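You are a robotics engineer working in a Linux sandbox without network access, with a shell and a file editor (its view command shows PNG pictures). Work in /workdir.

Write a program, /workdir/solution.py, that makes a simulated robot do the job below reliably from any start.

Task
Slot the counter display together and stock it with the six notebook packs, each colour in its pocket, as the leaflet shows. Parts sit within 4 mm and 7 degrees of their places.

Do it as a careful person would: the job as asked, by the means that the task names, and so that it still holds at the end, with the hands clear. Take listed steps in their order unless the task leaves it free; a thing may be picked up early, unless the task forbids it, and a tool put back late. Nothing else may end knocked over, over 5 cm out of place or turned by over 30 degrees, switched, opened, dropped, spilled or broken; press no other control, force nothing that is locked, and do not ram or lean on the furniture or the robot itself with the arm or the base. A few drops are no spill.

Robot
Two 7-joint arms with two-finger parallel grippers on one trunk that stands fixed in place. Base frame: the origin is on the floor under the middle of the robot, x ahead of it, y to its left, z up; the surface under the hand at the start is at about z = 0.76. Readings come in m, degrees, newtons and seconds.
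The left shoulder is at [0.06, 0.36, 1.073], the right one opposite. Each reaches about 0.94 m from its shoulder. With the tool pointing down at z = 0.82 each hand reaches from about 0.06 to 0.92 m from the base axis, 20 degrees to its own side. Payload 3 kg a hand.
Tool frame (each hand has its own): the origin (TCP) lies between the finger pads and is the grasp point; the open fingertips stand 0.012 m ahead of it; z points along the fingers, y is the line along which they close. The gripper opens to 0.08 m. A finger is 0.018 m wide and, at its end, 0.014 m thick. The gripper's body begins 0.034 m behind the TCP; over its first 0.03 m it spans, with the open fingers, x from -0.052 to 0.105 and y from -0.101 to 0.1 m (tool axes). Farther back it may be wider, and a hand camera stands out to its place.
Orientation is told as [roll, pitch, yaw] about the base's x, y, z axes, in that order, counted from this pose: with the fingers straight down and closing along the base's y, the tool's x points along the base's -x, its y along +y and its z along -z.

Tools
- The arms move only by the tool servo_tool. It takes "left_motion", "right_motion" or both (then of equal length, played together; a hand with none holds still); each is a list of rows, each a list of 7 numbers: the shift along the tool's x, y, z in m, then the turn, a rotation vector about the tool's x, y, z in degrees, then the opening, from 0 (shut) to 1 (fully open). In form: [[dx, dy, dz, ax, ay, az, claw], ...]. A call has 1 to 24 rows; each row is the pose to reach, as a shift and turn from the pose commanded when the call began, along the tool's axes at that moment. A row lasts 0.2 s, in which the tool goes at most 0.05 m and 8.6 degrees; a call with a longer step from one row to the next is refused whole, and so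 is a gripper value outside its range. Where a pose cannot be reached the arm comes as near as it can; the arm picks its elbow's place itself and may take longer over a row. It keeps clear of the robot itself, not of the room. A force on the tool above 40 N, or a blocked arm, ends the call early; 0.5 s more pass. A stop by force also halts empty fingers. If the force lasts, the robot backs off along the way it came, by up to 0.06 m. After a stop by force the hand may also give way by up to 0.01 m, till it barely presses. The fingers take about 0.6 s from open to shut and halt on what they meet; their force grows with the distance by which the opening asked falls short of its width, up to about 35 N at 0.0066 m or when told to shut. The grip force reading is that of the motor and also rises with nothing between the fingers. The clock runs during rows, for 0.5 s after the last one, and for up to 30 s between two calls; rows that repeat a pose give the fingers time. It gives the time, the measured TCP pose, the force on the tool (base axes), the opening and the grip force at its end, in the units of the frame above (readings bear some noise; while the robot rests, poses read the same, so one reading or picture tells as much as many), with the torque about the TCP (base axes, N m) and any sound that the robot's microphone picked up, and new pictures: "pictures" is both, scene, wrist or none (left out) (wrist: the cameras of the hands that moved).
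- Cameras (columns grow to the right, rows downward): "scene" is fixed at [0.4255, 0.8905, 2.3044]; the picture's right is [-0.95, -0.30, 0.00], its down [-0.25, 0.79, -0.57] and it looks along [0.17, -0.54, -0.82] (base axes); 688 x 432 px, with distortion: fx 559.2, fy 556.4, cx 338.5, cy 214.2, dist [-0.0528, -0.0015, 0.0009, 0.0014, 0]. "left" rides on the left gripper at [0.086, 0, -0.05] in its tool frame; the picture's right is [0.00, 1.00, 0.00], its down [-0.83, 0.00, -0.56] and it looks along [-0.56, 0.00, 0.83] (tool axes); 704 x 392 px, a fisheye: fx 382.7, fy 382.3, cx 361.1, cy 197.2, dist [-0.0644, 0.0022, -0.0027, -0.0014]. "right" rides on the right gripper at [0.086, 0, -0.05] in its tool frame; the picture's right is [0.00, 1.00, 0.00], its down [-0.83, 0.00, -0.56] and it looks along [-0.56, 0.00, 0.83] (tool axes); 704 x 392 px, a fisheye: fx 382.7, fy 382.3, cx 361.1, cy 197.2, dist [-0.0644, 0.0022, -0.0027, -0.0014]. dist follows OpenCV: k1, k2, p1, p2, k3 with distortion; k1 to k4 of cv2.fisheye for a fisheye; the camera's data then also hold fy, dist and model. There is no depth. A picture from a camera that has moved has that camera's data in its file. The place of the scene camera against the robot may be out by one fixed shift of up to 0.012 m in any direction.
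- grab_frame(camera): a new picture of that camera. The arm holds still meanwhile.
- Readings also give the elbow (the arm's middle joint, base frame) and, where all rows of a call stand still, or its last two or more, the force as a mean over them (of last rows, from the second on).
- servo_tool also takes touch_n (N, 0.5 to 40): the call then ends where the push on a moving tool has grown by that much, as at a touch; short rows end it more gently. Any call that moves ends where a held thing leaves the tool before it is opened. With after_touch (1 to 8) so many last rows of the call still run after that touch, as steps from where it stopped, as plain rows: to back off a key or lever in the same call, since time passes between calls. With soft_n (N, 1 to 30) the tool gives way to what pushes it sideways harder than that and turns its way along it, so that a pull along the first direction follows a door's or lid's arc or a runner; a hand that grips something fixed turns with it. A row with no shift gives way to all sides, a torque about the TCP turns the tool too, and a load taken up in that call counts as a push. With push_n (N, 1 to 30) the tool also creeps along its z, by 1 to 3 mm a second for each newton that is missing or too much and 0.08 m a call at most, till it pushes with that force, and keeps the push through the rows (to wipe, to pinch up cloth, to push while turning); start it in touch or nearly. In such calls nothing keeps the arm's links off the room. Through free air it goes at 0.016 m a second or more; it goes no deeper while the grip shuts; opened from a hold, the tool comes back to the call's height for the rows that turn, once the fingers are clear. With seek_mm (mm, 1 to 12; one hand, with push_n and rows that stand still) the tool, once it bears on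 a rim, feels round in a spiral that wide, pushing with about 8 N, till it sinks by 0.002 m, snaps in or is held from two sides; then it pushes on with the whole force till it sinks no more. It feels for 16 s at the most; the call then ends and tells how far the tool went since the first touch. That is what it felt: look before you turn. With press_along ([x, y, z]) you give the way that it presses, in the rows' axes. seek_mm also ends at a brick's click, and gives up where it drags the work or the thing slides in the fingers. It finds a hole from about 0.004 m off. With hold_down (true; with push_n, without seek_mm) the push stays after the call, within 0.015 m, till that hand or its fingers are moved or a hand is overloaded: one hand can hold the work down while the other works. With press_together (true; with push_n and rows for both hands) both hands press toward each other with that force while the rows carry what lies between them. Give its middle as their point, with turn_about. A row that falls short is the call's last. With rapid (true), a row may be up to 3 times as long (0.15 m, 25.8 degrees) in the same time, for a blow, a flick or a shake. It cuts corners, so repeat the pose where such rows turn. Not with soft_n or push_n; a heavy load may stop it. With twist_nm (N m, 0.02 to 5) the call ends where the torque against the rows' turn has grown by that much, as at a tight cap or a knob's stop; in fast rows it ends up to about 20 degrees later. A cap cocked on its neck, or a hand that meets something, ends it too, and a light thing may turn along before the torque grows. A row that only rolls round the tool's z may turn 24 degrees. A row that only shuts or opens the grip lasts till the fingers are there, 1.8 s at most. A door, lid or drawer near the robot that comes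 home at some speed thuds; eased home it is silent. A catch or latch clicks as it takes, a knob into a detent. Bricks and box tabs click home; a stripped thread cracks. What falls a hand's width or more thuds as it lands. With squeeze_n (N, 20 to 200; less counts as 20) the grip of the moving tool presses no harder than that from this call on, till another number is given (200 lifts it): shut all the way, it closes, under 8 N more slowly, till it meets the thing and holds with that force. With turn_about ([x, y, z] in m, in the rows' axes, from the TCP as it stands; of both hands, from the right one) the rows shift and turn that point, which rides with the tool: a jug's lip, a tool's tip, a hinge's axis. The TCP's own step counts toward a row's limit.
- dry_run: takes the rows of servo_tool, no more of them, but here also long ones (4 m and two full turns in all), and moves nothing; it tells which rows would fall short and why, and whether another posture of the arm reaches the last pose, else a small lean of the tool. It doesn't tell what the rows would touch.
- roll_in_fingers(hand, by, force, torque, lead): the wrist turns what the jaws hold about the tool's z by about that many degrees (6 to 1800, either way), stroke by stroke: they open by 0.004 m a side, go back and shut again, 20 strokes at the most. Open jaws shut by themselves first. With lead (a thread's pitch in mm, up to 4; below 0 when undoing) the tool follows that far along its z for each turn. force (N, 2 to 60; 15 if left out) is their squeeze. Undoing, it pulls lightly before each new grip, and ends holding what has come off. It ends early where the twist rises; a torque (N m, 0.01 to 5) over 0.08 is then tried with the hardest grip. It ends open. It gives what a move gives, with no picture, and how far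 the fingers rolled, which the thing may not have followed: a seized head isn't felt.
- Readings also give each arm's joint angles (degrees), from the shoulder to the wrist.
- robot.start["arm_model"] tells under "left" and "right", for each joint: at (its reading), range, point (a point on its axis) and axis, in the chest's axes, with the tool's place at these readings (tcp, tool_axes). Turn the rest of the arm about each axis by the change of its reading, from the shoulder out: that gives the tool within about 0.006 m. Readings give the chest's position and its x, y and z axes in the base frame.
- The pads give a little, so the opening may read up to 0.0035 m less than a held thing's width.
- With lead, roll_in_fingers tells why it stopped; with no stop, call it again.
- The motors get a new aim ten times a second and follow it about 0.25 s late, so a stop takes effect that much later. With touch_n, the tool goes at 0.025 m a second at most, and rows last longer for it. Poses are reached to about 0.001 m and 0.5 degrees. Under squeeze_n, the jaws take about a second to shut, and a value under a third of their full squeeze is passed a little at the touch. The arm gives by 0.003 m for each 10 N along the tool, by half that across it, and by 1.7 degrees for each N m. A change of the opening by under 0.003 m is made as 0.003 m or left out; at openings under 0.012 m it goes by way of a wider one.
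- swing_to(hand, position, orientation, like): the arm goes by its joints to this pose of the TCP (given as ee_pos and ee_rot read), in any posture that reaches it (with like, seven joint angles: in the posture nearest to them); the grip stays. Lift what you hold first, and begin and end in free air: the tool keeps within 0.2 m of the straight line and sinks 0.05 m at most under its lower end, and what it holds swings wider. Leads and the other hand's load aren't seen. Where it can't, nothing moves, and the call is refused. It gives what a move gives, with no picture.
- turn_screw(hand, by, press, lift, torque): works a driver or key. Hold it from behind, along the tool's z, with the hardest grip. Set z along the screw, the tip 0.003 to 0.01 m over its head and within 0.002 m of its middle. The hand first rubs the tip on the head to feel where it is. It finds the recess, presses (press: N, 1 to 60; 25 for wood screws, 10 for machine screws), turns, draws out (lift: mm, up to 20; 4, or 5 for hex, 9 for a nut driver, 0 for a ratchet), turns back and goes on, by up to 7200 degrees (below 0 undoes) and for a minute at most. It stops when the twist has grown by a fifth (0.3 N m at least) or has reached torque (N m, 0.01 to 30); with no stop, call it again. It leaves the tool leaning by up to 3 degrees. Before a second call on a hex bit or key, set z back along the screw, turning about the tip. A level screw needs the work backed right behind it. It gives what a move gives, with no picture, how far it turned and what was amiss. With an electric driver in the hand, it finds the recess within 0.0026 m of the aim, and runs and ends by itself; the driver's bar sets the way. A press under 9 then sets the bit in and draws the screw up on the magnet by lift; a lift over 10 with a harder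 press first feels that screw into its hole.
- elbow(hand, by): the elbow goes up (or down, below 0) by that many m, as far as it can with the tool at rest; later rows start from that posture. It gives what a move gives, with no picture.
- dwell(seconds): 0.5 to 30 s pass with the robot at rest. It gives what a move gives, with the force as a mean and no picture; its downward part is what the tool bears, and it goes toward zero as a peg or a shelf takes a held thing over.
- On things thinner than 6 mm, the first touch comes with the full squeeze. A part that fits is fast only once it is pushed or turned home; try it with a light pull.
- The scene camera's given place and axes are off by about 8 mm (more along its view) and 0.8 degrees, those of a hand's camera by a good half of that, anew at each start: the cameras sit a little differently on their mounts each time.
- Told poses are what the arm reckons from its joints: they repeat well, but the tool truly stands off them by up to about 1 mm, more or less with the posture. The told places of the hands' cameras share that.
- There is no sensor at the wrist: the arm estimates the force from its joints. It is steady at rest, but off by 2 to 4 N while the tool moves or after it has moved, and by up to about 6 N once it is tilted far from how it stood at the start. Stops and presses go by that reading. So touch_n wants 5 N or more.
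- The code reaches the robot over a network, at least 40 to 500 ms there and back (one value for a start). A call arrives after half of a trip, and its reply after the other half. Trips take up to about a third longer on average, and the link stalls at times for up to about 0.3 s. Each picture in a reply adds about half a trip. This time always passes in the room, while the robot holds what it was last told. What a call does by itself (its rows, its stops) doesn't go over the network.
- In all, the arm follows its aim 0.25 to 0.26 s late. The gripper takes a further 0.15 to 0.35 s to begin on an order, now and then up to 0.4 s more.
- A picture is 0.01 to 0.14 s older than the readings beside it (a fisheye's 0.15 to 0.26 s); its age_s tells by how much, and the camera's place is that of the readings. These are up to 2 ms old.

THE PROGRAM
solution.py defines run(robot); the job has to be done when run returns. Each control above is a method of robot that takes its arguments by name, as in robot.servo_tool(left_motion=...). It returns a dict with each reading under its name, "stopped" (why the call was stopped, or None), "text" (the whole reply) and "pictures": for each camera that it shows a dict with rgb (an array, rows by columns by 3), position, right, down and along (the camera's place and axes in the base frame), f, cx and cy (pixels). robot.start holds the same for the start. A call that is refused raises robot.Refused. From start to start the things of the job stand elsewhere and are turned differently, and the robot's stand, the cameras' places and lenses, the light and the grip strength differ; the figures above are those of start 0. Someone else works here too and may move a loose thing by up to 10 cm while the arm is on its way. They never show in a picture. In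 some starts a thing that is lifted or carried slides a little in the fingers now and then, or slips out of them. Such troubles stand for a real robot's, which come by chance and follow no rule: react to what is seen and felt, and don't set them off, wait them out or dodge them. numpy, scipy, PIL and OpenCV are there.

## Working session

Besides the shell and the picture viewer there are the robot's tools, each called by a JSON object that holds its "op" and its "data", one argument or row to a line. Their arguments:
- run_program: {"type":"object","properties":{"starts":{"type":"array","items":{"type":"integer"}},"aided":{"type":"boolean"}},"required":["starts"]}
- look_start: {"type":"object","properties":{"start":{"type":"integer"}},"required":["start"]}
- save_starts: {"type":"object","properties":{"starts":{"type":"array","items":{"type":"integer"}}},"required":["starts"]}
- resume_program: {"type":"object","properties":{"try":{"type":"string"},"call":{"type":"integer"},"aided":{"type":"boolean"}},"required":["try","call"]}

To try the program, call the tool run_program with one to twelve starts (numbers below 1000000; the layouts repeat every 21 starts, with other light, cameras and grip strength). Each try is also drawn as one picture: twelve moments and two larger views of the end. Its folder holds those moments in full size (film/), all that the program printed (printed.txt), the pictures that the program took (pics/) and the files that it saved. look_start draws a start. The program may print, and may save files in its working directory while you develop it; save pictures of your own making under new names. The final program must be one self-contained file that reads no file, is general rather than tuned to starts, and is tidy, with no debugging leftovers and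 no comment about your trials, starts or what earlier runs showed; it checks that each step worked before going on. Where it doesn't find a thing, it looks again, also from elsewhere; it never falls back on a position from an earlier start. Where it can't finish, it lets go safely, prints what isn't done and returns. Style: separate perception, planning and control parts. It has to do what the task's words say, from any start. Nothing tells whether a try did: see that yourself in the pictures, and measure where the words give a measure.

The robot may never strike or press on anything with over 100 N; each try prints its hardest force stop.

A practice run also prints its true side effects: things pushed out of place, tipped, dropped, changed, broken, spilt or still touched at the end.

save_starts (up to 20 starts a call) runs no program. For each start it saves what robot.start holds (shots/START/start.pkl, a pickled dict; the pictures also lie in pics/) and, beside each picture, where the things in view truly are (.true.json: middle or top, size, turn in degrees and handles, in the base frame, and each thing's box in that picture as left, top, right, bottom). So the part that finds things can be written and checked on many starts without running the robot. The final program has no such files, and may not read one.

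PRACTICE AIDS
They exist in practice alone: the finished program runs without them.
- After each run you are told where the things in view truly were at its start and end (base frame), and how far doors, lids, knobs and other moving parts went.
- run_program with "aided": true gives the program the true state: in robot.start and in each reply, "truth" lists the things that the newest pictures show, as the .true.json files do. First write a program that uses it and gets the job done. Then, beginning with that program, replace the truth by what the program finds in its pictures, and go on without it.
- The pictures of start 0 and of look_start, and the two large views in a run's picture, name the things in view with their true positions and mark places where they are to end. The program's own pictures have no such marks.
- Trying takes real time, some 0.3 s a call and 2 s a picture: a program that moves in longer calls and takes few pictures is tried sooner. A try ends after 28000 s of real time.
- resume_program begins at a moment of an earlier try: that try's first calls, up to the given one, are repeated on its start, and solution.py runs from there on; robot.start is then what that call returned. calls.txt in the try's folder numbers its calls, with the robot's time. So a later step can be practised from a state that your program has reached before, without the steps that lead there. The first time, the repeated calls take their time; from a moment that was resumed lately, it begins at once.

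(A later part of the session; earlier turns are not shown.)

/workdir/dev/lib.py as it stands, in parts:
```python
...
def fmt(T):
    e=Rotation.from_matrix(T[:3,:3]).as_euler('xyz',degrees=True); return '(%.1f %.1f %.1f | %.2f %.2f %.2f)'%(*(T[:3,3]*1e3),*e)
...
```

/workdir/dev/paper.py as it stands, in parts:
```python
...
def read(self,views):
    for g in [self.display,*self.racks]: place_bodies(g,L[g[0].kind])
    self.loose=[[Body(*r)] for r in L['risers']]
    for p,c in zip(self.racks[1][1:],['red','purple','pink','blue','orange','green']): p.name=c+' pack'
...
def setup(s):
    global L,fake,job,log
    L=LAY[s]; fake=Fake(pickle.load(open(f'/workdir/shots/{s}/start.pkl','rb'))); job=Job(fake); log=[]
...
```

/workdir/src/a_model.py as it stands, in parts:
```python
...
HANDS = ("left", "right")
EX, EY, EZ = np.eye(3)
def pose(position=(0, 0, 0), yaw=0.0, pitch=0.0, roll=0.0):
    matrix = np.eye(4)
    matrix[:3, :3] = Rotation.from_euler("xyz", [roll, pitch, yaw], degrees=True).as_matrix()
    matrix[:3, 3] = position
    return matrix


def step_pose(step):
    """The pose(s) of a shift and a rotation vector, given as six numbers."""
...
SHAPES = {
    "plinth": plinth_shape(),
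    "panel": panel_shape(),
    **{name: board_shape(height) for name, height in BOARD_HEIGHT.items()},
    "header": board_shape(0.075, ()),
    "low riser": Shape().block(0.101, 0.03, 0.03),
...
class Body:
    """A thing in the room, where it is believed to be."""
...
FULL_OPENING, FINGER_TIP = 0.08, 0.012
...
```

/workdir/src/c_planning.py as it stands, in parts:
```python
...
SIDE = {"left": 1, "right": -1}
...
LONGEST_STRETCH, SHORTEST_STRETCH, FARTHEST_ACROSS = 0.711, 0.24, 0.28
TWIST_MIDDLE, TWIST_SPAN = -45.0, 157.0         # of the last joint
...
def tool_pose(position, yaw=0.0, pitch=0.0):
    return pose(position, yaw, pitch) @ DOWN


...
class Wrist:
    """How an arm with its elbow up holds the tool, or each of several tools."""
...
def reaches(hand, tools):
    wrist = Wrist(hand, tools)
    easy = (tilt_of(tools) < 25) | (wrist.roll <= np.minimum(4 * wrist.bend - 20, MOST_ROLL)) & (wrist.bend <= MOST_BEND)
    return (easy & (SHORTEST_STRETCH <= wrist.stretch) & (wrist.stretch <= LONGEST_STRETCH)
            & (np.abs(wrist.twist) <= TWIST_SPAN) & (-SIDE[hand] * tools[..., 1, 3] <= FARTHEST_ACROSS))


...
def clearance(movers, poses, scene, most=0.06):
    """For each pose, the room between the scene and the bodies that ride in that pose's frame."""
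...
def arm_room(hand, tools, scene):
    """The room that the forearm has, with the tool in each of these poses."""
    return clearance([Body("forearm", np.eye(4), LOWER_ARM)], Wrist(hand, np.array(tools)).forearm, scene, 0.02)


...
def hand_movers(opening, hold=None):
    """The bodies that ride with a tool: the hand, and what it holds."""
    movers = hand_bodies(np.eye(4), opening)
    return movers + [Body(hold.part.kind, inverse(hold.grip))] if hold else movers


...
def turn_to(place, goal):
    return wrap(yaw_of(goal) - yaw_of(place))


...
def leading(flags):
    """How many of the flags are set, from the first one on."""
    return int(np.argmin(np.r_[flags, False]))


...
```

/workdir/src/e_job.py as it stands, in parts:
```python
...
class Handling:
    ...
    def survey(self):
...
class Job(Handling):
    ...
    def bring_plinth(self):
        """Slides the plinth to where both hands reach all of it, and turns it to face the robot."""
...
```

```bash
cd /workdir; sed -n 400,770p src/e_job.py; cat src/d_control.py
```

```text
                self.carry_plinth(plan)
        raise Trouble("the plinth could not be brought within reach")

    def drag_plinth(self):
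        display = self.table.display
        plan = plan_drag(display[0], self.site, self.table.scene(without=display))
        if plan is None:
            raise Trouble("no hand gets at the plinth")
        self.drag(display[0], *plan, 16)

    def carry_plinth(self, plan):
        """Follows a plan that has room among the risers, or else sets them aside for the given one."""
        arms, plinth = self.arms, self.table.display[0]
        grips, places = plan_carry(plinth, self.site, self.table.scene(without=[plinth])) or plan
        if grips is plan[0]:
            hands = [body for grip in grips.values() for place in places for body in hand_bodies(place @ grip, 0)]
            self.clear_away(swept_by(plinth, self.site) + hands)
        tools = {hand: places[0] @ grip for hand, grip in grips.items()}
        self.hover(tools)
        down = {hand: [raised(tool, lift) for lift in np.linspace(0.045, 0, 10)] for hand, tool in tools.items()}
        if not arms.follow(down, touch_n=10):
            arms.carry_between(places @ inverse(places[0]))
            apart = unit(arms.tool("left")[:3, 3] - arms.tool("right")[:3, 3])
            arms.follow({hand: [pose(apart * SIDE[hand] * 0.008) @ arms.aim[hand]] * 2 for hand in HANDS})
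        self.rise_and_see(HANDS, plinth, places[-1])

    def calibrate(self):
        plinth, views = self.table.display[0], []
        for hand in HANDS:
            for bearing, distance in ((0, 0.24), (85, 0.3), (160, 0.24), (60, 0.2)):
                views.append(self.look_at(hand, plinth.middle, (bearing, bearing - 20, bearing + 20),
                                          distances=distance + np.array([0, 0.04, 0.08, 0.14]), slants=((60, 0),)))
        self.locate(plinth, views)
        if self.table.calibrate(views, [self.table.display]) < 0.75:
            raise Trouble("the cameras do not agree on the plinth")
        self.table.slack = 0.0005

    def fixtures(self, rack):
        """The things round a rack that cannot be set aside."""
        return [body for group in (self.table.display, *self.table.racks) if group is not rack for body in group]

    def slide_rack(self, rack, place):
        """Slides a rack over the table by one of the parts in it."""
        self.clear_away([Body(rack[0].kind, place)])
        hand = self.take(lambda: plan_handle(rack, place, self.table.scene(without=rack)), rack[0].name)
        motion = place @ inverse(rack[0].pose)
        self.arms.follow({hand: leg(hand, self.arms.aim[hand], motion @ self.arms.aim[hand], 0.005, 2)})
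        self.let_go(hand)
        self.rise_and_see([hand], rack[0], place)

    def pull_rack(self, rack):
        place = plan_pull(rack, self.homes.setdefault(rack[0], rack[0].pose), self.fixtures(rack))
        if place is not None:
            self.slide_rack(rack, place)

    def return_racks(self):
        """A rack goes back as soon as its far parts are out."""
        for rack in self.table.racks[:2]:
            home = self.homes.get(rack[0], rack[0].pose)
            if rack[1:] and gap_between(rack[0].pose, home)[0] > 0.03 and all_handy(rack, home, self.fixtures(rack)):
                self.slide_rack(rack, home)

    # ---- Fitting a part

    def goal_for(self, part, step):
        table = self.table
        return Goal(part, table.display[0].pose @ step.place, table.scene(), POCKETED.get(part.kind, 0.0))

    def grasp_for(self, part, step, scene=None):
        return plan_grasp(part, scene or self.table.scene(), self.goal_for(part, step))

    def choose(self, step):
        """The handiest part for the step; of the panels, the foremost."""
        parts = [part for part in self.table.scene(without=self.table.display) if part.name == step.name]
        return min(parts, key=lambda part: (part.kind != "panel" and cost_of(self.grasp_for(part, step)), part.middle[0]))

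    def make_handy(self, step):
        """Makes room round a part that has no plain grasp, or draws its rack nearer. The near post
        is the handle of the stand, and so it waits till the far one is in reach."""
        table, part = self.table, step.part
        group = table.group_of(part)
        if group in table.loose:
            if plan_pick(part, table.scene(), self.goal_for(part, step)) is None:
                self.clear_away([Body("reach", pose(part.middle), Shape().block(0.2, 0.2, 0.1, -0.1))])
            return
        for wanted in group[1:] if part.kind == "post" else [part]:
            if self.grasp_for(wanted, step) is None:
                grasp = self.grasp_for(wanted, step, [*table.display, *table.racked])
                if grasp is None:
                    self.pull_rack(group)
                else:
                    self.clear_away(hand_bodies(wanted.pose @ grasp.grip, FULL_OPENING))

    def height_over(self, hand, place):
        """How high the held part is over that place on the plinth."""
        return (self.arms.tool(hand) - self.table.display[0].pose @ place @ self.held[hand].grip)[2, 3]

    def carry_over(self, hand, place, lift):
        return self.table.display[0].pose @ raised(place, lift) @ self.held[hand].grip

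    def measure_hold(self, hand, watcher):
        """Measures how the part sits in the fingers and where the display stands, from the holding
        hand's view and the other's."""
        hold, views, tool = self.held[hand], [self.view(hand), watcher], self.arms.tool(hand)
        hold.part.pose = tool @ inverse(hold.flat_grip)
        self.locate(self.table.display[0], views, 0.004)
        if not self.table.measure_held(views, hold.part, tool):
            raise Trouble(f"the {hold.part.name} is not to be seen in the fingers")
        hold.grip = inverse(hold.part.pose) @ tool

    def align(self, hand, place, lift):
        """Brings the held part that high over its place, till the pictures show it there."""
        part = self.held[hand].part
        foot = np.outer((-0.5, 0.5), part.shape.size * EX)
        for _ in range(3):
            self.measure_hold(hand, self.view(OTHER[hand]))
            goal = self.table.display[0].pose @ raised(place, lift)
            miss = np.abs(apply(goal, foot) - apply(part.pose, foot))[:, :2].max()
            self.arms.settle(hand, goal @ self.held[hand].grip, apply(inverse(self.held[hand].grip), foot[1]))
            if miss < 0.0012:
                return

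    def insert(self, hand, place):
        """Brings the held part into its place, as far down as the fingers have room. Returns how
        far it has yet to slide."""
        table, hold = self.table, self.held[hand]
        part, plinth = hold.part, table.display[0]
        entering = entering_pose(part.kind, place, hand)
        low = lift_for([Body(part.kind, np.eye(4))], plinth.pose @ entering, table.display, 0.004)
        low += 0.003 * (part.kind == "post")
        high = low + 0.04
        self.go(hand, self.carry_over(hand, entering, high))
        bearings = {"panel": (70, 55, 85), "post": (100, 115, 85)}.get(part.kind, (45, 30, 60))
        watcher = self.look_at(OTHER[hand], apply(plinth.pose @ entering, (0, 0, low + 0.02)), bearings)
        for attempt in range(1 if part.kind == "header" else 4):
            offset = OFFSETS[part.misses % len(OFFSETS)]
            self.measure_hold(hand, self.view(OTHER[hand]) if attempt else watcher)
            self.arms.straight(hand, self.carry_over(hand, entering, max(low, self.height_over(hand, entering))))
            descent = leg(hand, self.arms.aim[hand], self.carry_over(hand, entering, low), 0.0033)
            if self.arms.follow({hand: descent}, touch_n=8):
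                if part.kind == "post":
                    self.note_length(hand, entering)
            else:
                self.align(hand, pose(offset) @ entering, low)
                drop = max(lift_for(hand_movers(opening), self.carry_over(hand, place, 0), table.display, 0.0015)
                           for opening in (hold.width, hold.gape))
                if drop > POCKETED.get(part.kind, 0.0) + GUIDED.get(part.kind, 0.004):
                    raise Trouble(f"the {part.name} has slid in the fingers")
                if part.kind == "panel":
                    self.slot_in(hand, entering, place)
                elif part.kind == "post":
                    self.plug_in(hand, entering, place)
                elif part.kind in POCKETED:
                    self.slide_in(hand, place, drop, offset)
                elif part.kind in BOARD_HEIGHT:
                    self.work_in(hand, place, drop)
                elif self.hang_in(hand, place):
                    return drop
                if part.kind != "header" and self.height_over(hand, place) < max(drop + 0.003, SEATED):
                    return drop
            part.misses += 1
            self.arms.straight(hand, raised(self.arms.aim[hand], high - self.height_over(hand, entering)), 0.01)
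        raise Trouble(f"the {part.name} does not go in")

    def hang_in(self, hand, place):
        """Lowers the header into the posts. Tells whether it is in both: where it misses one, it turns in the fingers."""
        self.lower(hand, self.height_over(hand, place) + 0.0035)
        self.measure_hold(hand, self.view(OTHER[hand]))
        feet = apply(inverse(self.table.display[0].pose @ place) @ self.held[hand].part.pose, np.outer(HOLE_X, EX))
        return feet[:, 2].max() < POST_SLOT / 2

    def work_in(self, hand, place, drop):
        """Lowers the held part into its place. Where it catches, it is wiggled under a light push."""
        part = self.held[hand].part
        for _ in range(4):
            height = self.height_over(hand, place)
            self.lower(hand, height - (drop or -0.0035), 8, [height - NOTCH_ENTRY] * (part.kind in BOARD_HEIGHT))
            height = self.height_over(hand, place)
            if height < max(drop + 0.003, SEATED):
                return
            self.arms.wiggle(hand, raised(self.table.display[0].pose @ place, height), 0.002)
            if not max(drop + 0.003, SEATED) < self.height_over(hand, place) < height - 0.002:
                return

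    def slide_in(self, hand, place, drop, offset):
        """A pocket's back wall is higher than its front: the part keeps off that wall till it is
        past its top, and then goes down close along it."""
        arms = self.arms
        if self.lower(hand, min(0.011, self.height_over(hand, place) - drop)) < 0.002:
            shift = self.table.display[0].pose[:3, :3] @ (0.002 * EY - offset)
            arms.follow({hand: [pose(shift) @ arms.aim[hand]] * 2})
            if self.height_over(hand, place) > drop + 0.001:
                self.work_in(hand, place, drop)

    def slot_in(self, hand, entering, place):
        """A panel's back corner finds the slot first; then its foot follows and is levelled."""
        arms, across = self.arms, self.table.display[0].pose[:3, 0]
        grip, deep = self.held[hand].grip, SLOT_DEPTH - 0.012
        for width in (0, 0.003, 0.0045):
            if self.height_over(hand, entering) > deep + 0.003:
                if width:
                    sweep = [across * width * share - 0.001 * EZ for share in np.sin(np.linspace(0, 2 * np.pi, 21))]
                    arms.follow({hand: [pose(shift) @ arms.aim[hand] for shift in sweep]})
                self.lower(hand, self.height_over(hand, entering) - deep, 6)
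        if self.height_over(hand, entering) <= deep + 0.003:
            level = arms.aim[hand] @ inverse(entering @ grip) @ place @ grip
            arms.follow({hand: leg(hand, arms.aim[hand], level, 0.002, 0.8)})
            self.lower(hand, self.height_over(hand, place) + 0.0035)

    def note_length(self, hand, entering):
        """A leaning post that touches the rim of its hole shows how far it reaches out of the
        fingers. Returns by how much that was misjudged."""
        hold, error = self.held[hand], self.height_over(hand, entering) - (SLOT_DEPTH - 0.0015)
        hold.grip = raised(hold.grip, error)
        return abs(error)

    def plug_in(self, hand, entering, place):
        """A post's lowest corner dips into the hole and is led into that corner of it; then the
        post is set upright and goes down."""
        arms, way = self.arms, self.table.display[0].pose[:3, :3] @ post_corner(hand)
        if self.lower(hand, self.height_over(hand, entering) - 0.012, 6) > 0.001:
            if self.note_length(hand, entering) > 0.006:
                return
            slope = np.tan(np.radians(POST_LEAN))
            shifts = np.outer(np.linspace(0, POST_INSET + 0.0035, 8), way - slope * EZ) + 0.0003 * EZ
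            arms.follow({hand: [pose(shift) @ arms.aim[hand] for shift in shifts]})
            if self.lower(hand, self.height_over(hand, entering) - 0.0125, 6) > 0.0015:
                return
        upright = self.carry_over(hand, place, self.height_over(hand, entering))
        arms.follow({hand: leg(hand, arms.aim[hand], upright, 0.005, 1.2)})
        self.lower(hand, self.height_over(hand, place) + 0.0035)

    def release(self, hand, place, drop):
        """Lets the part go in its place. Where it has a way to slide yet, the fingers guide it."""
        hold = self.held[hand]
        hold.part.pose = self.table.display[0].pose @ place
        self.table.display.append(hold.part)
        if drop:
            self.arms.set_opening(hand, hold.width + 0.003)
        self.let_go(hand)
        self.arms.set_opening(hand, FULL_OPENING)

    def check(self, step, views):
        """Measures where the step's part has come to stand on the display."""
        self.locate(self.table.display[0], views, 0.004)
        if not (self.table.measure_fitted(views, step.part) and self.table.sits(step.part, step.place)):
            self.table.lose(step.part)
            raise Trouble(f"the {step.name} does not sit in its place")

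    def true_up(self, step):
        """Looks at a post from its side and from the front. If it leans, sets it upright between the fingers."""
        arms, table, post = self.arms, self.table, step.part
        hands = [hand for hand in HANDS if hand not in self.held]
        hand = max(hands, key=lambda hand: -SIDE[hand] * step.place[0, 3])
        for attempt in range(3):
            self.check(step, [self.look_at(hand, post.middle + 0.07 * EZ, (bearing, bearing - 15, bearing + 15))
                              for bearing in (100, 15)])
            place = table.display[0].pose @ step.place
            grasp = plan_true_up(post, place, table.scene(without=[post]), hands) if leans(post) else None
            if grasp is None or attempt == 2:
                break
            hand, tool = grasp.hand, place @ grasp.grip
            self.go(hand, backed_off(tool, STAND_OFF))
            arms.set_opening(hand, grasp.gape)
            if not arms.probe(hand, np.outer(cautious_steps(STAND_OFF, [STAND_OFF]), tool[:3, 2])):
                for opening in (POST_SIDE + 0.008, POST_SIDE + 0.002, grasp.gape):
                    arms.set_opening(hand, opening)
                post.pose = turned_like(post, place)
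            arms.straight(hand, backed_off(tool, STAND_OFF), 0.012)
        if leans(post):
            raise Trouble("a post leans")
        post.pose = turned_like(post, place)

    def fit(self, step):
        if [step] != self.steps_left()[:1]:
            return
        if step.part is None:
            step.part = self.choose(step)
        for hand in HANDS:
            if hand in self.held and self.held[hand].part is not step.part:
                self.put_aside(hand)
            if hand not in self.held and self.arms.wound_up(hand):
                self.rest(hand)
        if step.name == "header":
            for hand in self.held:
                self.rest(hand)
            for post in (step for step in self.steps if step.name == "post"):
                self.true_up(post)
        if not self.held:
            self.make_handy(step)
        hand, place = self.pick(step.part, self.goal_for(step.part, step))
        place = inverse(self.table.display[0].pose) @ place
        self.release(hand, place, self.insert(hand, place))
        self.check(step, [self.view(hand), self.view(OTHER[hand])])

    # ---- The whole job

    def steps_left(self):
        return [step for step in self.steps if step.part not in self.table.display]

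    def recover(self, afresh):
        """Brings hands and beliefs back in order after a step that went wrong; afresh, also the postures."""
        table = self.table
        self.free_hands()
        for hand in HANDS:
            if afresh:
                self.rest(hand, afresh)
        for hand, hold in list(self.held.items()):
            if hold.part not in [step.part for step in self.steps]:
                self.put_aside(hand)
        for part in list(table.lost):
            steps = [step for step in self.steps_left() if step.name == part.name]
            part.homes += [table.display[0].pose @ step.place for step in steps]
            self.search_for(part)
            for step in steps:
                if table.sits(part, step.place):
                    for other in steps:
                        other.part = part if other is step else None
                    table.remove(part)
                    table.display.append(part)

    def persist(self, action, *arguments):
        """Does one thing, with fresh attempts where it goes wrong."""
        fell_short = False
        for attempt in range(ATTEMPTS):
            try:
                if attempt:
                    self.recover(fell_short)
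                return action(*arguments)
            except Trouble as trouble:
                if attempt == ATTEMPTS - 1:
                    raise
                print(f"Trying again: {trouble}.")
                fell_short = isinstance(trouble, FellShort)

    def work(self):
        for action in (self.survey, self.bring_plinth, self.calibrate):
            self.persist(action)
        while self.steps_left():
            self.persist(self.fit, self.steps_left()[0])
            self.persist(self.return_racks)

    def finish(self):
        """Puts down what is still held, and takes the hands clear."""
        with suppress(Trouble):
            self.free_hands()
        for hand in HANDS:
            with suppress(Trouble):
                if hand in self.held:
                    self.put_aside(hand)
                self.rest(hand)


def run(robot):
    job = Job(robot)
    try:
        job.work()
        print("The display is built and stocked.")
    except Trouble as trouble:
        print(f"Giving up: {trouble}. Not in place: {', '.join(step.name for step in job.steps_left())}.")
    job.finish()


# ======================================================================================
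# CONTROL
# ======================================================================================

GIVE = 0.0004                                   # of an arm, for each newton
PLAIN_POSTURE = [30, -30, 0, 140, 0, 65, 30]


class Trouble(Exception):
    """A step did not go as planned."""


class FellShort(Trouble):
    """A hand came only near to its goal."""


class Arms:
    """Moves the arms through poses of the base frame, and keeps their latest readings."""

    ROWS = 22

    def __init__(self, robot):
        self.robot, self.state = robot, robot.start
        self.aim = {hand: self.tool(hand) for hand in HANDS}
        self.claw = {hand: min(1.0, self.opening(hand) / FULL_OPENING) for hand in HANDS}
        self.gripping = set()

    def call(self, control, **arguments):
        try:
            return getattr(self.robot, control)(**arguments)
        except self.robot.Refused as refusal:
            raise Trouble(f"the robot refused: {refusal}") from refusal

    def tool(self, hand):
        roll, pitch, yaw = self.state[f"{hand}_ee_rot"]
        return pose(self.state[f"{hand}_ee_pos"], yaw, pitch, roll) @ DOWN

    def opening(self, hand):
        return self.state[f"{hand}_gripper_width"]

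    def force(self, hand):
        return np.array(self.state[f"{hand}_contact_force"])

    def holds(self, hand):
        """Whether something keeps the fingers wider apart than they were told."""
        return self.opening(hand) > self.claw[hand] * FULL_OPENING + 0.0018

    def picture(self, hand):
        return self.call("grab_frame", camera=hand)["pictures"][hand]

    def play(self, pieces, **options):
        motions = {f"{hand}_motion": [[*pose_step(inverse(self.aim[hand]) @ tool).tolist(), self.claw[hand]]
                                      for tool in piece] for hand, piece in pieces.items()}
        self.state = self.call("servo_tool", **motions, **options)
        for hand, piece in pieces.items():
            self.aim[hand] = self.tool(hand) if self.state["stopped"] else piece[-1]

    def follow(self, paths, **options):
        """Takes each hand through its poses, one row each. Returns why it stopped early, if so."""
        for first in range(0, max(map(len, paths.values())), self.ROWS):
            self.play({hand: path[first:first + self.ROWS] for hand, path in paths.items()}, **options)
            for hand in self.gripping:
                if not self.holds(hand):
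                    raise Trouble(f"the {hand} hand has lost what it held")
            if self.state["stopped"]:
                return self.state["stopped"]
        return None

    def travel(self, hand, path):
        """A move through free air."""
        stopped = self.follow({hand: path})
        distance, angle = gap_between(self.tool(hand), path[-1])
        if not stopped and (distance > 0.002 or angle > 1):
            self.aim[hand] = self.tool(hand)
            stopped = self.follow({hand: leg(hand, self.aim[hand], path[-1]) + path[-1:]})
            distance, angle = gap_between(self.tool(hand), path[-1])
        if stopped:
            raise Trouble(f"the {hand} hand was {stopped}")
        if distance > 0.008 or angle > 3:
            self.aim[hand] = self.tool(hand)
            raise FellShort(f"the {hand} hand fell short of its goal")
        self.aim[hand] = blend(self.aim[hand], self.tool(hand), 0.3)

    def straight(self, hand, goal, step=0.03):
        self.travel(hand, leg(hand, self.aim[hand], goal, step))

    def wound_up(self, hand):
        """Whether the elbow has wandered off to one side."""
        return not -80 < self.state[f"{hand}_joint angles"][2] < 25

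    def unwind(self, hand, tool):
        """Takes up the plain posture for this pose; the hand may swing wide meanwhile."""
        turn = Rotation.from_matrix((tool @ DOWN)[:3, :3]).as_euler("xyz", degrees=True)
        self.state = self.call("swing_to", hand=hand, position=tool[:3, 3].tolist(), orientation=turn.tolist(),
                               like=PLAIN_POSTURE)
        self.aim[hand] = self.tool(hand) if self.state["stopped"] else tool

    def settle(self, hand, goal, point, tolerance=0.0003):
        """Goes to the pose, then trims it till a point of the tool's frame reads as in place."""
        self.straight(hand, goal, 0.015)
        for _ in range(3):
            miss = apply(goal, point) - apply(self.tool(hand), point)
            if np.linalg.norm(miss) < tolerance:
                break
            self.follow({hand: [pose(0.8 * miss) @ self.aim[hand]] * 2})

    def probe(self, hand, shifts, newtons=8.0):
        """Moves through shifts from the present aim till the tool touches. Tells whether it did."""
        return self.follow({hand: [pose(shift) @ self.aim[hand] for shift in shifts]}, touch_n=newtons) is not None

    def wiggle(self, hand, frame, width):
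        """Presses down lightly while the tool sways along and about the axes of a level frame."""
        phases = np.linspace(0, 2 * np.pi, self.ROWS + 1)[1:]
        sways = [pose((0.5 * width * np.sin(3 * phase), width * np.sin(2 * phase), 0), 200 * width * np.sin(3 * phase))
                 for phase in phases]
        self.follow({hand: [frame @ sway @ inverse(frame) @ self.aim[hand] for sway in sways]},
                    push_n=7, press_along=(-self.aim[hand][2, :3]).tolist())
        self.aim[hand] = raised(self.tool(hand), -GIVE * max(0, self.force(hand)[2]))

    def draw(self, hand, shifts, newtons):
        """Presses down on what the hand touches while it makes these shifts."""
        path = [pose(shift) @ self.aim[hand] for shift in shifts]
        self.follow({hand: path[:1] * 2 + path}, push_n=newtons, press_along=(-self.aim[hand][2, :3]).tolist())
        self.aim[hand] = self.tool(hand)

    def carry_between(self, motions):
        """Both hands press toward each other, and keep that hold while they make these motions."""
        stopped = self.follow({hand: [self.aim[hand]] * 12 for hand in HANDS}, push_n=12, press_together=True)
        self.aim = {hand: self.tool(hand) for hand in HANDS}
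        if not stopped:
            self.follow({hand: motions @ self.aim[hand] for hand in HANDS})

    def set_opening(self, hand, width, squeeze=200):
        claw = float(np.clip(width / FULL_OPENING, 0, 1))
        if claw != self.claw[hand]:
            self.claw[hand] = claw
            self.play({hand: [self.aim[hand]] * 2}, squeeze_n=squeeze)
```

```bash
cd /workdir; cat dev/paper.py; cat dev/pp.sh; cat dev/lib.py
```

```text
# kinematic dry run of the whole job with perfect perception
exec(open('/workdir/dev/lib.py').read())
LAY=pickle.load(open('/workdir/dev/layouts.pkl','rb'))
for s,p in {0:(.8946,-.356,-87),1:(.970,-.366,-99),9:(.933,-.388,-115),6:(.90,-.40,-110),15:(.93,-.40,-80),19:(.91,-.43,-100)}.items(): LAY[s]['post stand']=pose((*p[:2],.76),p[2])
class Fake:
    class Refused(Exception): pass
    def __init__(s,st):
        s.start=st; s.T={h:pose(st[h+'_ee_pos'])@DOWN for h in HANDS}; s.w={h:.08 for h in HANDS}; s.n=0; s.rows=0; s.pics=0; s.worst=(1,''); s.grab={}
    def swing_to(s,**kw): return s.servo_tool()
    def servo_tool(s,**kw):
        s.n+=1
        for h in HANDS:
            rows=kw.get(h+'_motion')
            if rows:
                P=[s.T[h]]+[s.T[h]@step_pose(r[:6]) for r in rows]; s.rows+=len(rows)
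                for a,b in zip(P,P[1:]):
                    d,an=gap_between(a,b); assert d<=.05 and an<=8.6,(d,an)
                    W=Wrist(h,b)
                    for bad,tag in ((W.stretch>.7145,'REACH'),(abs(W.twist)>162,'TWIST'),(tilt_of(b)>25 and not (W.bend<145 and W.roll<min(140,6*W.bend)),'BEND')):
                        if bad and log[-1:]!=[tag]: log.append(tag)
                s.T[h]=rigid(P[-1]); s.w[h]=rows[-1][6]*.08
                if h in s.grab: s.w[h]=max(s.w[h],s.grab[h])
                if h in job.held: s.w[h]=max(s.w[h],job.held[h].width)
        if s.n>12:
            c=clearance(hand_movers(.08),inverse(s.T['right'])@s.T['left'],hand_movers(.08))[0]
            if c<.02: log.append('HANDS%.0f'%(c*1e3))
        out={'stopped':None}
        for h in HANDS:
            out.update({h+'_ee_pos':s.T[h][:3,3],h+'_ee_rot':Rotation.from_matrix((s.T[h]@DOWN)[:3,:3]).as_euler('xyz',degrees=True),h+'_gripper_width':s.w[h],h+'_contact_force':[0,0,10],h+'_joint angles':[0]*7})
        return out
def view(self,hand): fake.pics+=1; return None
Handling.view=view
def read(self,views):
    for g in [self.display,*self.racks]: place_bodies(g,L[g[0].kind])
    self.loose=[[Body(*r)] for r in L['risers']]
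    for p,c in zip(self.racks[1][1:],['red','purple','pink','blue','orange','green']): p.name=c+' pack'
Table.read=read; Table.calibrate=lambda *a:1; Table.confirm=Table.measure_part=Table.measure_held=Table.measure_offered=lambda *a,**k:True
co=Handling.close_on
def close_on(self,g,pl):
    part=g.part; fake.grab={g.hand:g.width}; r=co(self,g,pl); fake.grab={}
    pt=tilt_of(part.pose@g.grip); cam=apply(g.grip,CAMERA_IN_TOOL)
    log.append(f"{part.name.replace(' ','')[:6]}:{g.hand[0]}{g.grip[0,3]*1e3:.0f}d{g.depth*1e3:.0f}"+(f"p{pt:.0f}{'u' if cam[2]>g.grip[2,3]+.045 else 'd'}" if pt>1 else '')+(f"c{g.cost:.1f}" if g.cost>1.5 or part.kind=='post' else ''))
    return r
Handling.close_on=close_on
pr=Job.slide_rack
def pull(self,r,g): log.append('S%.0f/%.0f['%(gap_between(g,r[0].pose)[0]*1e3,gap_between(g,r[0].pose)[1])); pr(self,r,g); log.append(']')
Job.slide_rack=pull
dp=Handling.drag
def drag(self,g,h,t,n): log.append('d%s%d'%(h[0],len(t))); dp(self,g,h,t,n)
Handling.drag=drag
lo=Handling.lower
Handling.lower=lambda self,h,d,*a: (lo(self,h,d,*a)+(0.004 if d in (0.012,0.016) else 0))
pt=plan_carry
def plan_carry(*a):
    r=pt(*a); log.append('carry%.0f/%.0f'%(turn_to(r[1][0],r[1][-1]),1e3*gap_between(r[1][0],r[1][-1])[0]) if r else 'NOCARRY'); return r
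Table.track=lambda *a: None
nu=Handling.nudge
def nudge(self,r,f): b=r.pose; k=nu(self,r,f); log.append('NUDGE%.0f'%(gap_between(b,r.pose)[0]*1e3)); return k
Handling.nudge=nudge
ho=Handling.hand_over
def hand_over(self,*a): log.append('OVER'); ho(self,*a)
Handling.hand_over=hand_over
rl=Job.release
def release(self,h,p,d):
    if d: log.append('v%.0f'%(d*1e3))
    rl(self,h,p,d)
Job.release=release
ro=route
def route(*a):
    p,r=ro(*a)
    if r<.001: log.append('room%.0f'%(r*1e3))
    return p,r
ATTEMPTS=1
def setup(s):
    global L,fake,job,log
    L=LAY[s]; fake=Fake(pickle.load(open(f'/workdir/shots/{s}/start.pkl','rb'))); job=Job(fake); log=[]
if __name__=='__main__':
  for s in map(int,sys.argv[1:]):
    setup(s); t=time.time()
    try: job.work(); job.finish()
    except Trouble as e: log.append('TROUBLE '+str(e))
    print(s,job.site[:2,3],' '.join(log),f'| {fake.n} calls {fake.pics} pics {time.time()-t:.0f}s',flush=True)
cd /workdir/dev
F='s/panel:l57d40/P/g; s/lowris/lr/g; s/tallri/tr/g; s/ calls.*pics//; s/priceb/b1/; s/lowboa/b2/; s/highbo/b3/; s/tallbo/b4/; s/header/H/g; s/bluepa/k1/; s/orange/k2/; s/redpac/k3/; s/greenp/k4/; s/pinkpa/k5/; s/purple/k6/'
(python paper.py 0 1 2 3 4 5 6 7 8 9 > /tmp/p1 2>&1 &  python paper.py 10 11 12 13 14 15 16 17 18 19 >/tmp/p2 2>&1; wait); cat /tmp/p1 /tmp/p2 | sed -e "$F" | cut -c1-560
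import sys, pickle, time, glob
import numpy as np
np.set_printoptions(precision=4,suppress=True,linewidth=200)
src="".join(open(f).read() for f in sorted(glob.glob("/workdir/src/[a-e]*_*.py")))
exec(compile(src,'solution','exec'))
def mkview(p,mount=np.eye(4)):
    T=np.eye(4); T[:3,3],T[:3,:3]=p['ee']; far=pose((0,0,5))
    h=p['hand']; o='left' if h=='right' else 'right'
    return View(p,h,mount,{h:T,o:far},{h:p['width'],o:0.08})
def overlay(view,bodies,scene,sc=2,crop=None,match=True):
    im=cv2.resize(np.ascontiguousarray(view.rgb[:,:,::-1]),None,fx=sc,fy=sc,interpolation=cv2.INTER_CUBIC)
    for l in outlines([view],bodies,scene,2000):
        px=view.project(l.points); ok=l.borne_out()
        for (u,v),o in zip(px,ok):
            cv2.circle(im,(int(((u+.5)*sc-.5)*16),int(((v+.5)*sc-.5)*16)),14,(0,255,0) if o else (255,0,255),-1,cv2.LINE_AA,4)
    return np.ascontiguousarray(im[::-1,::-1])
def mosaic(ims,nc,fn='/workdir/v/a.png'):
    ims=list(ims)
    while len(ims)%nc: ims.append(ims[0]*0)
    cv2.imwrite(fn,np.vstack([np.hstack(ims[i:i+nc]) for i in range(0,len(ims),nc)]))
def at(kind,contents,place):
    g=loaded(kind,contents); place_bodies(g,place); return g
import json, os
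_CAM=np.eye(4); _CAM[:3,:3]=np.array([[0,1,0],[-0.829,0,-0.559],[-0.559,0,0.829]]).T; _CAM[:3,3]=[0.086,0,-0.05]; _CAM=rigid(_CAM)
class _U(pickle.Unpickler):
    def persistent_load(s,i): return SHAPES[i[1:]] if i[0]=='S' else None if i=='R' else globals()[i[1:]]
def rundir(run): return sorted(glob.glob(f'/workdir/runs/{run}*'))[0]
def load_state(run,call):
    fs=sorted(glob.glob(rundir(run)+'/state_*.pkl')); f=[x for x in fs if int(os.path.basename(x)[6:10])<=call][-1]
    return _U(open(f,'rb')).load()
def picfile(run,call):
    d=rundir(run)
    files=sorted((f for f in glob.glob(d+'/pics/*.png') if not os.path.basename(f).startswith('000_')),key=lambda f:int(os.path.basename(f).split('_')[0]))
    grabs=[int(l.split()[0]) for l in open(d+'/calls.txt') if 'grab_frame' in l]
    n=min(len(files),len(grabs))
    return files[-n:][int(np.argmin([abs(g-call) for g in grabs[-n:]]))]
def view_of(run,call,mounts,width=0.08):
    f=picfile(run,call); p=json.load(open(f[:-4]+'.json')); p['rgb']=cv2.imread(f)[:,:,::-1].copy()
    h='left' if 'left' in os.path.basename(f) else 'right'; T=np.eye(4); T[:3,:3]=np.array([p['right'],p['down'],p['along']]).T; T[:3,3]=p['position']
    return View(p,h,mounts[h],{h:rigid(T)@inverse(_CAM),OTHER[h]:pose((0,0,5))},{h:width,OTHER[h]:0.08})
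def fmt(T):
    e=Rotation.from_matrix(T[:3,:3]).as_euler('xyz',degrees=True); return '(%.1f %.1f %.1f | %.2f %.2f %.2f)'%(*(T[:3,3]*1e3),*e)
def dd(a,b):
    s=pose_step(inverse(a)@b); return '(%.2f %.2f %.2f | %.2f %.2f %.2f)'%(*(s[:3]*1e3),*s[3:])
def grabs(run,a,b): return [int(l.split()[0]) for l in open(rundir(run)+'/calls.txt') if 'grab_frame' in l and a<int(l.split()[0])<=b]
def stages(run): return [(int(os.path.basename(f)[6:10]),os.path.basename(f)[11:-4]) for f in sorted(glob.glob(rundir(run)+'/state_*.pkl'))]
```

```bash
cd /workdir/dev; cat > dbg_carry.py <<'E'
exec(open('/workdir/dev/paper.py').read().split("if __name__")[0])
import collections
class Stop(Exception): pass
CASES=[]
_pc=plan_carry
def plan_carry(plinth,site,scene):
    CASES.append((cur,copy.copy(plinth),site,[copy.copy(b) for b in scene])); raise Stop
for cur in range(20):
    setup(cur)
    try: job.survey(); job.bring_plinth()
    except Stop: pass
for c,p,s,sc in CASES: print(c,fmt(p.pose),fmt(s),turn_to(p.pose,s))
pickle.dump([(c,p.pose,s,[(b.kind,b.pose) for b in sc]) for c,p,s,sc in CASES],open('/tmp/carry_cases.pkl','wb'))
E
python dbg_carry.py; sed -n 1,440p ../src/a_model.py | grep -n "LOWER_ARM\|PALM\|def hand_bodies" -A6 | head -80
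```

```text
0 (517.0 -49.3 760.0 | 0.00 0.00 136.00) (530.0 -50.0 760.0 | 0.00 0.00 -90.00) 134.0
2 (514.8 -59.0 760.0 | 0.00 0.00 85.00) (530.0 -60.0 760.0 | 0.00 0.00 -90.00) -175.0
5 (516.2 2.5 760.0 | 0.00 0.00 -2.00) (530.0 -0.0 760.0 | 0.00 0.00 -90.00) -87.99999999999999
6 (515.5 -101.0 760.0 | 0.00 0.00 -117.00) (530.0 -100.0 760.0 | 0.00 0.00 -90.00) 27.0
7 (516.3 -60.7 760.0 | 0.00 0.00 -78.00) (530.0 -60.0 760.0 | 0.00 0.00 -90.00) -12.0
9 (515.8 -60.5 760.0 | 0.00 0.00 -78.00) (530.0 -60.0 760.0 | 0.00 0.00 -90.00) -12.0
10 (515.0 70.1 760.0 | 0.00 0.00 -76.00) (530.0 70.0 760.0 | 0.00 0.00 -90.00) -14.0
11 (513.3 -88.7 760.0 | 0.00 0.00 93.00) (530.0 -90.0 760.0 | 0.00 0.00 -90.00) 177.0
12 (514.5 29.6 760.0 | 0.00 0.00 -100.00) (530.0 30.0 760.0 | 0.00 0.00 -90.00) 10.0
14 (514.0 50.4 760.0 | 0.00 0.00 -77.00) (530.0 50.0 760.0 | 0.00 0.00 -90.00) -13.0
16 (515.5 -65.8 760.0 | 0.00 0.00 -96.00) (530.0 -70.0 760.0 | 0.00 0.00 -90.00) 6.000000000000028
17 (516.9 49.5 760.0 | 0.00 0.00 -31.00) (530.0 50.0 760.0 | 0.00 0.00 -90.00) -59.0
425:PALM = (Shape()
426-        .fill([-0.021, -0.102, -0.05], [0.021, 0.102, -0.034])
427-        .fill([-0.032, -0.104, -0.105], [0.032, 0.104, -0.05])
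428-        .fill([-0.053, -0.04, -0.075], [-0.028, 0.04, -0.034])
429-        .fill([0.03, -0.015, -0.1], [0.07, 0.015, -0.055])
430-        .fill([0.065, -0.025, -0.075], [0.106, 0.025, -0.034])
431-        .fill([-0.05, -0.05, -0.28], [0.05, 0.05, -0.105]))
--
434:LOWER_ARM = (Shape()                            # from the wrist, with y toward the other arm
435-             .fill([-0.055, -0.06, -0.36], [0.055, 0.06, 0.1])
436-             .fill([-0.05, 0.06, -0.2], [0.05, 0.13, 0.055]))
437-
438-
439:def hand_bodies(tool, opening):
440:    return [Body("fingers", tool, finger_shape(opening)), Body("palm", tool, PALM)]
```

```bash
cd /workdir/dev; cat > dbg2.py <<'E'
exec(open('/workdir/dev/lib.py').read())
CASES=pickle.load(open('/tmp/carry_cases.pkl','rb'))
print(SHAPES['plinth'].size)
def why(hand,tools,scene):
    r=reaches(hand,tools); c=clearance(hand_movers(0.0), tools, scene, 0.01) >= 0.008; a=arm_room(hand, tools, scene) >= 0.01
    n=leading(r&c&a)
    if n==len(tools): return f'{n}ok'
    W=Wrist(hand,tools[n])
    return f'{n}'+('' if r[n] else ('T' if abs(W.twist)>TWIST_SPAN else 'S' if W.stretch>LONGEST_STRETCH else 'R'))+('' if c[n] else 'h')+('' if a[n] else 'a')
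for c,P,site,sc in CASES:
    if c not in map(int,sys.argv[2:]): continue
    lean=float(sys.argv[1])
    plinth=Body('plinth',P); scene=[Body(k,p) for k,p in sc]
    turn, half, shift = turn_to(plinth.pose, site), plinth.shape.size / 2, site[:3, 3] - plinth.pose[:3, 3]
    places = np.array([pose(shift * min(1, share * max(1, abs(turn) / 30))) @ plinth.pose @ pose(yaw=turn * share)
                       for share in np.linspace(0, 1, 3 + int(abs(turn) / 3 + np.linalg.norm(shift) / 0.01))])
    print('layout',c,turn,len(places),[(b.kind,fmt(b.pose)) for b in scene if 'rack' in b.kind or 'stand' in b.kind])
    for out in (EX,EY,-EX,-EY):
        if plinth.pose[1,:3]@out<=-0.3: continue
        print(' out',out,plinth.pose[:2,:3]@out)
        for hand in HANDS:
            o=out*SIDE[hand]
            for share in (-1,0,1):
                res=[]
                sideways=np.copysign(1, turn) * np.cross(EZ, o)
                lever = share * min(0.07, np.abs(sideways) @ half - 0.025)
                for yaw in range(0,360,45):
                    away = np.abs(o) @ half + np.abs(o @ pose(yaw=yaw)[:3, :3]) @ (0.009, 0.017, 0) + 0.011
                    tip = step_pose([*o * away + sideways * lever + 0.015 * EZ, *np.cross(EZ, o) * lean])
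                    grip = tip @ tool_pose(FINGER_TIP * EZ, yaw)
                    res.append(why(hand,places@grip,scene))
                print('   ',hand,share,res)
E
python dbg2.py 15 0 2 7
```

```text
[0.27  0.193 0.026]
layout 0 134.0 48 [('board rack', '(760.0 265.0 760.0 | 0.00 0.00 -90.00)'), ('pack rack', '(750.0 -373.0 760.0 | 0.00 0.00 -85.00)'), ('post stand', '(894.6 -356.0 760.0 | 0.00 0.00 -87.00)')]
 out [1. 0. 0.] [-0.7193  0.6947]
    left -1 ['48ok', '48ok', '48ok', '0T', '11T', '48ok', '48ok', '48ok']
    left 0 ['48ok', '48ok', '48ok', '0T', '6T', '18T', '48ok', '48ok']
    left 1 ['42S', '41S', '41S', '0T', '3T', '10T', '41S', '41S']
    right -1 ['0h', '0h', '0Th', '0h', '2h', '0h', '0h', '0h']
    right 0 ['0h', '0h', '0Th', '24h', '25h', '0h', '0h', '0h']
    right 1 ['17h', '18Th', '0T', '17h', '17h', '19S', '20S', '17h']
 out [-0. -1. -0.] [0.6947 0.7193]
    left -1 ['0T', '3h', '6h', '3h', '3h', '3h', '16h', '5T']
    left 0 ['0Th', '0h', '0h', '0h', '0h', '0h', '48ok', '6h']
    left 1 ['0Th', '1h', '0h', '0h', '0h', '0h', '48ok', '0h']
    right -1 ['10T', '28h', '48ok', '35h', '29h', '28h', '30h', '0T']
    right 0 ['5T', '22h', '48ok', '31h', '24h', '22h', '48ok', '0T']
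    right 1 ['1T', '9T', '48ok', '25h', '18h', '12h', '18h', '0T']
layout 2 -175.0 62 [('board rack', '(745.0 257.5 760.0 | 0.00 0.00 -95.55)'), ('pack rack', '(711.0 -388.0 760.0 | 0.00 0.00 -91.00)'), ('post stand', '(886.9 -377.8 760.0 | -0.00 0.00 -78.38)')]
 out [1. 0. 0.] [0.0872 0.9962]
    left -1 ['7h', '3h', '0T', '3h', '7h', '3h', '6h', '7h']
    left 0 ['0h', '0h', '0Th', '0h', '0h', '0h', '0h', '1h']
    left 1 ['0h', '0Th', '0h', '0h', '0h', '0h', '0h', '0h']
    right -1 ['0h', '0h', '0Th', '0h', '0h', '0h', '62ok', '0h']
    right 0 ['29T', '7T', '0T', '62ok', '57h', '59h', '56h', '59h']
    right 1 ['25T', '1T', '0T', '54h', '51h', '54h', '51h', '54h']
 out [0. 1. 0.] [-0.9962  0.0872]
    left -1 ['38h', '41h', '46h', '35h', '18T', '14T', '11T', '0T']
    left 0 ['32h', '38h', '62ok', '22T', '15T', '11T', '5T', '0T']
    left 1 ['23h', '26h', '17h', '16T', '13T', '8T', '0T', '21h']
    right -1 ['21h', '21h', '23h', '20h', '0T', '25h', '31h', '20h']
    right 0 ['16h', '14h', '17h', '14h', '0T', '20h', '62ok', '14h']
    right 1 ['3h', '4h', '3h', '0T', '3T', '13h', '3h', '4h']
 out [-0. -1. -0.] [ 0.9962 -0.0872]
    left -1 ['8S', '0T', '10S', '8S', '8S', '8S', '10S', '8S']
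    left 0 ['0T', '2T', '7S', '5S', '5S', '5S', '7S', '5S']
    left 1 ['0T', '0S', '0S', '0S', '0S', '0S', '0S', '0S']
    right -1 ['38h', '41h', '46h', '35h', '38h', '35h', '3T', '0T']
    right 0 ['32h', '38h', '62ok', '27h', '32h', '26h', '0T', '27h']
    right 1 ['23h', '26h', '17h', '21h', '18h', '3T', '0T', '21h']
layout 7 -12.0 8 [('board rack', '(734.0 261.5 760.0 | 0.00 0.00 -90.20)'), ('pack rack', '(763.5 -425.0 760.0 | 0.00 0.00 -89.00)'), ('post stand', '(918.6 -445.9 760.0 | 0.00 -0.00 -110.08)')]
 out [0. 1. 0.] [0.9781 0.2079]
    left -1 ['0h', '0h', '0h', '8ok', '0T', '0h', '0h', '0h']
    left 0 ['8ok', '8ok', '8ok', '8ok', '0T', '8ok', '8ok', '8ok']
    left 1 ['1S', '1S', '3S', '1S', '0T', '1S', '3S', '1S']
    right -1 ['8ok', '8ok', '8ok', '0T', '8ok', '8ok', '8ok', '8ok']
    right 0 ['8ok', '8ok', '3T', '0T', '8ok', '8ok', '8ok', '8ok']
    right 1 ['8ok', '8ok', '0T', '8ok', '8ok', '8ok', '8ok', '8ok']
 out [-1. -0. -0.] [-0.2079  0.9781]
    left -1 ['8ok', '8ok', '8ok', '8ok', '8ok', '8ok', '0T', '8ok']
    left 0 ['1h', '4h', '8ok', '7h', '1h', '4h', '0T', '3h']
    left 1 ['0h', '0h', '0h', '0h', '0h', '0Th', '0h', '0h']
    right -1 ['8ok', '8ok', '8ok', '0h', '8ok', '1h', '0T', '0h']
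    right 0 ['8ok', '8ok', '8ok', '8ok', '8ok', '8ok', '0T', '8ok']
    right 1 ['8ok', '8ok', '8ok', '8ok', '8ok', '8ok', '0T', '8ok']
 out [-0. -1. -0.] [-0.9781 -0.2079]
    left -1 ['8ok', '8ok', '8ok', '0T', '8ok', '8ok', '8ok', '8ok']
    left 0 ['8ok', '8ok', '8ok', '0T', '8ok', '8ok', '8ok', '8ok']
    left 1 ['8ok', '8ok', '0T', '8ok', '8ok', '8ok', '8ok', '8ok']
    right -1 ['0h', '0h', '0h', '8ok', '8ok', '0h', '0h', '0Th']
    right 0 ['8ok', '8ok', '8ok', '8ok', '8ok', '8ok', '8ok', '0T']
    right 1 ['8ok', '8ok', '8ok', '8ok', '8ok', '8ok', '8ok', '0T']
```

```bash
cd /workdir/dev; timeout 550 python paper.py 7 5 0 | cut -c1-600
```

```text
7 [ 0.53 -0.06] tallri:r0d40 lowris:r0d24 lowris:r0d24p20u dr20 NOCARRY dr20 NOCARRY dr20 NOCARRY dr20 NOCARRY dr20 NOCARRY dr20 NOCARRY dr20 NOCARRY dr20 NOCARRY dr20 NOCARRY dr20 TROUBLE the plinth could not be brought within reach | 137 calls 19 pics 12s
5 [ 0.53 -0.  ] tallri:l0d40 lowris:l-30d24 dr11 NUDGE20 lowris:r-30d13 dr20 NOCARRY dr20 NOCARRY dl20 NOCARRY dr20 NOCARRY dl20 NOCARRY dr20 NOCARRY dl20 NOCARRY dr20 NOCARRY dl20 NOCARRY dr20 TROUBLE the plinth could not be brought within reach | 148 calls 20 pics 10s
0 [ 0.53 -0.05] tallri:r0d40 lowris:l0d24 dr20 carry40/13 carry43/13 NOCARRY dl20 NOCARRY dr20 NOCARRY dr20 NOCARRY dl20 NOCARRY dr20 NOCARRY dl20 NOCARRY dr20 NOCARRY dl20 TROUBLE the plinth could not be brought within reach | 131 calls 18 pics 11s
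```

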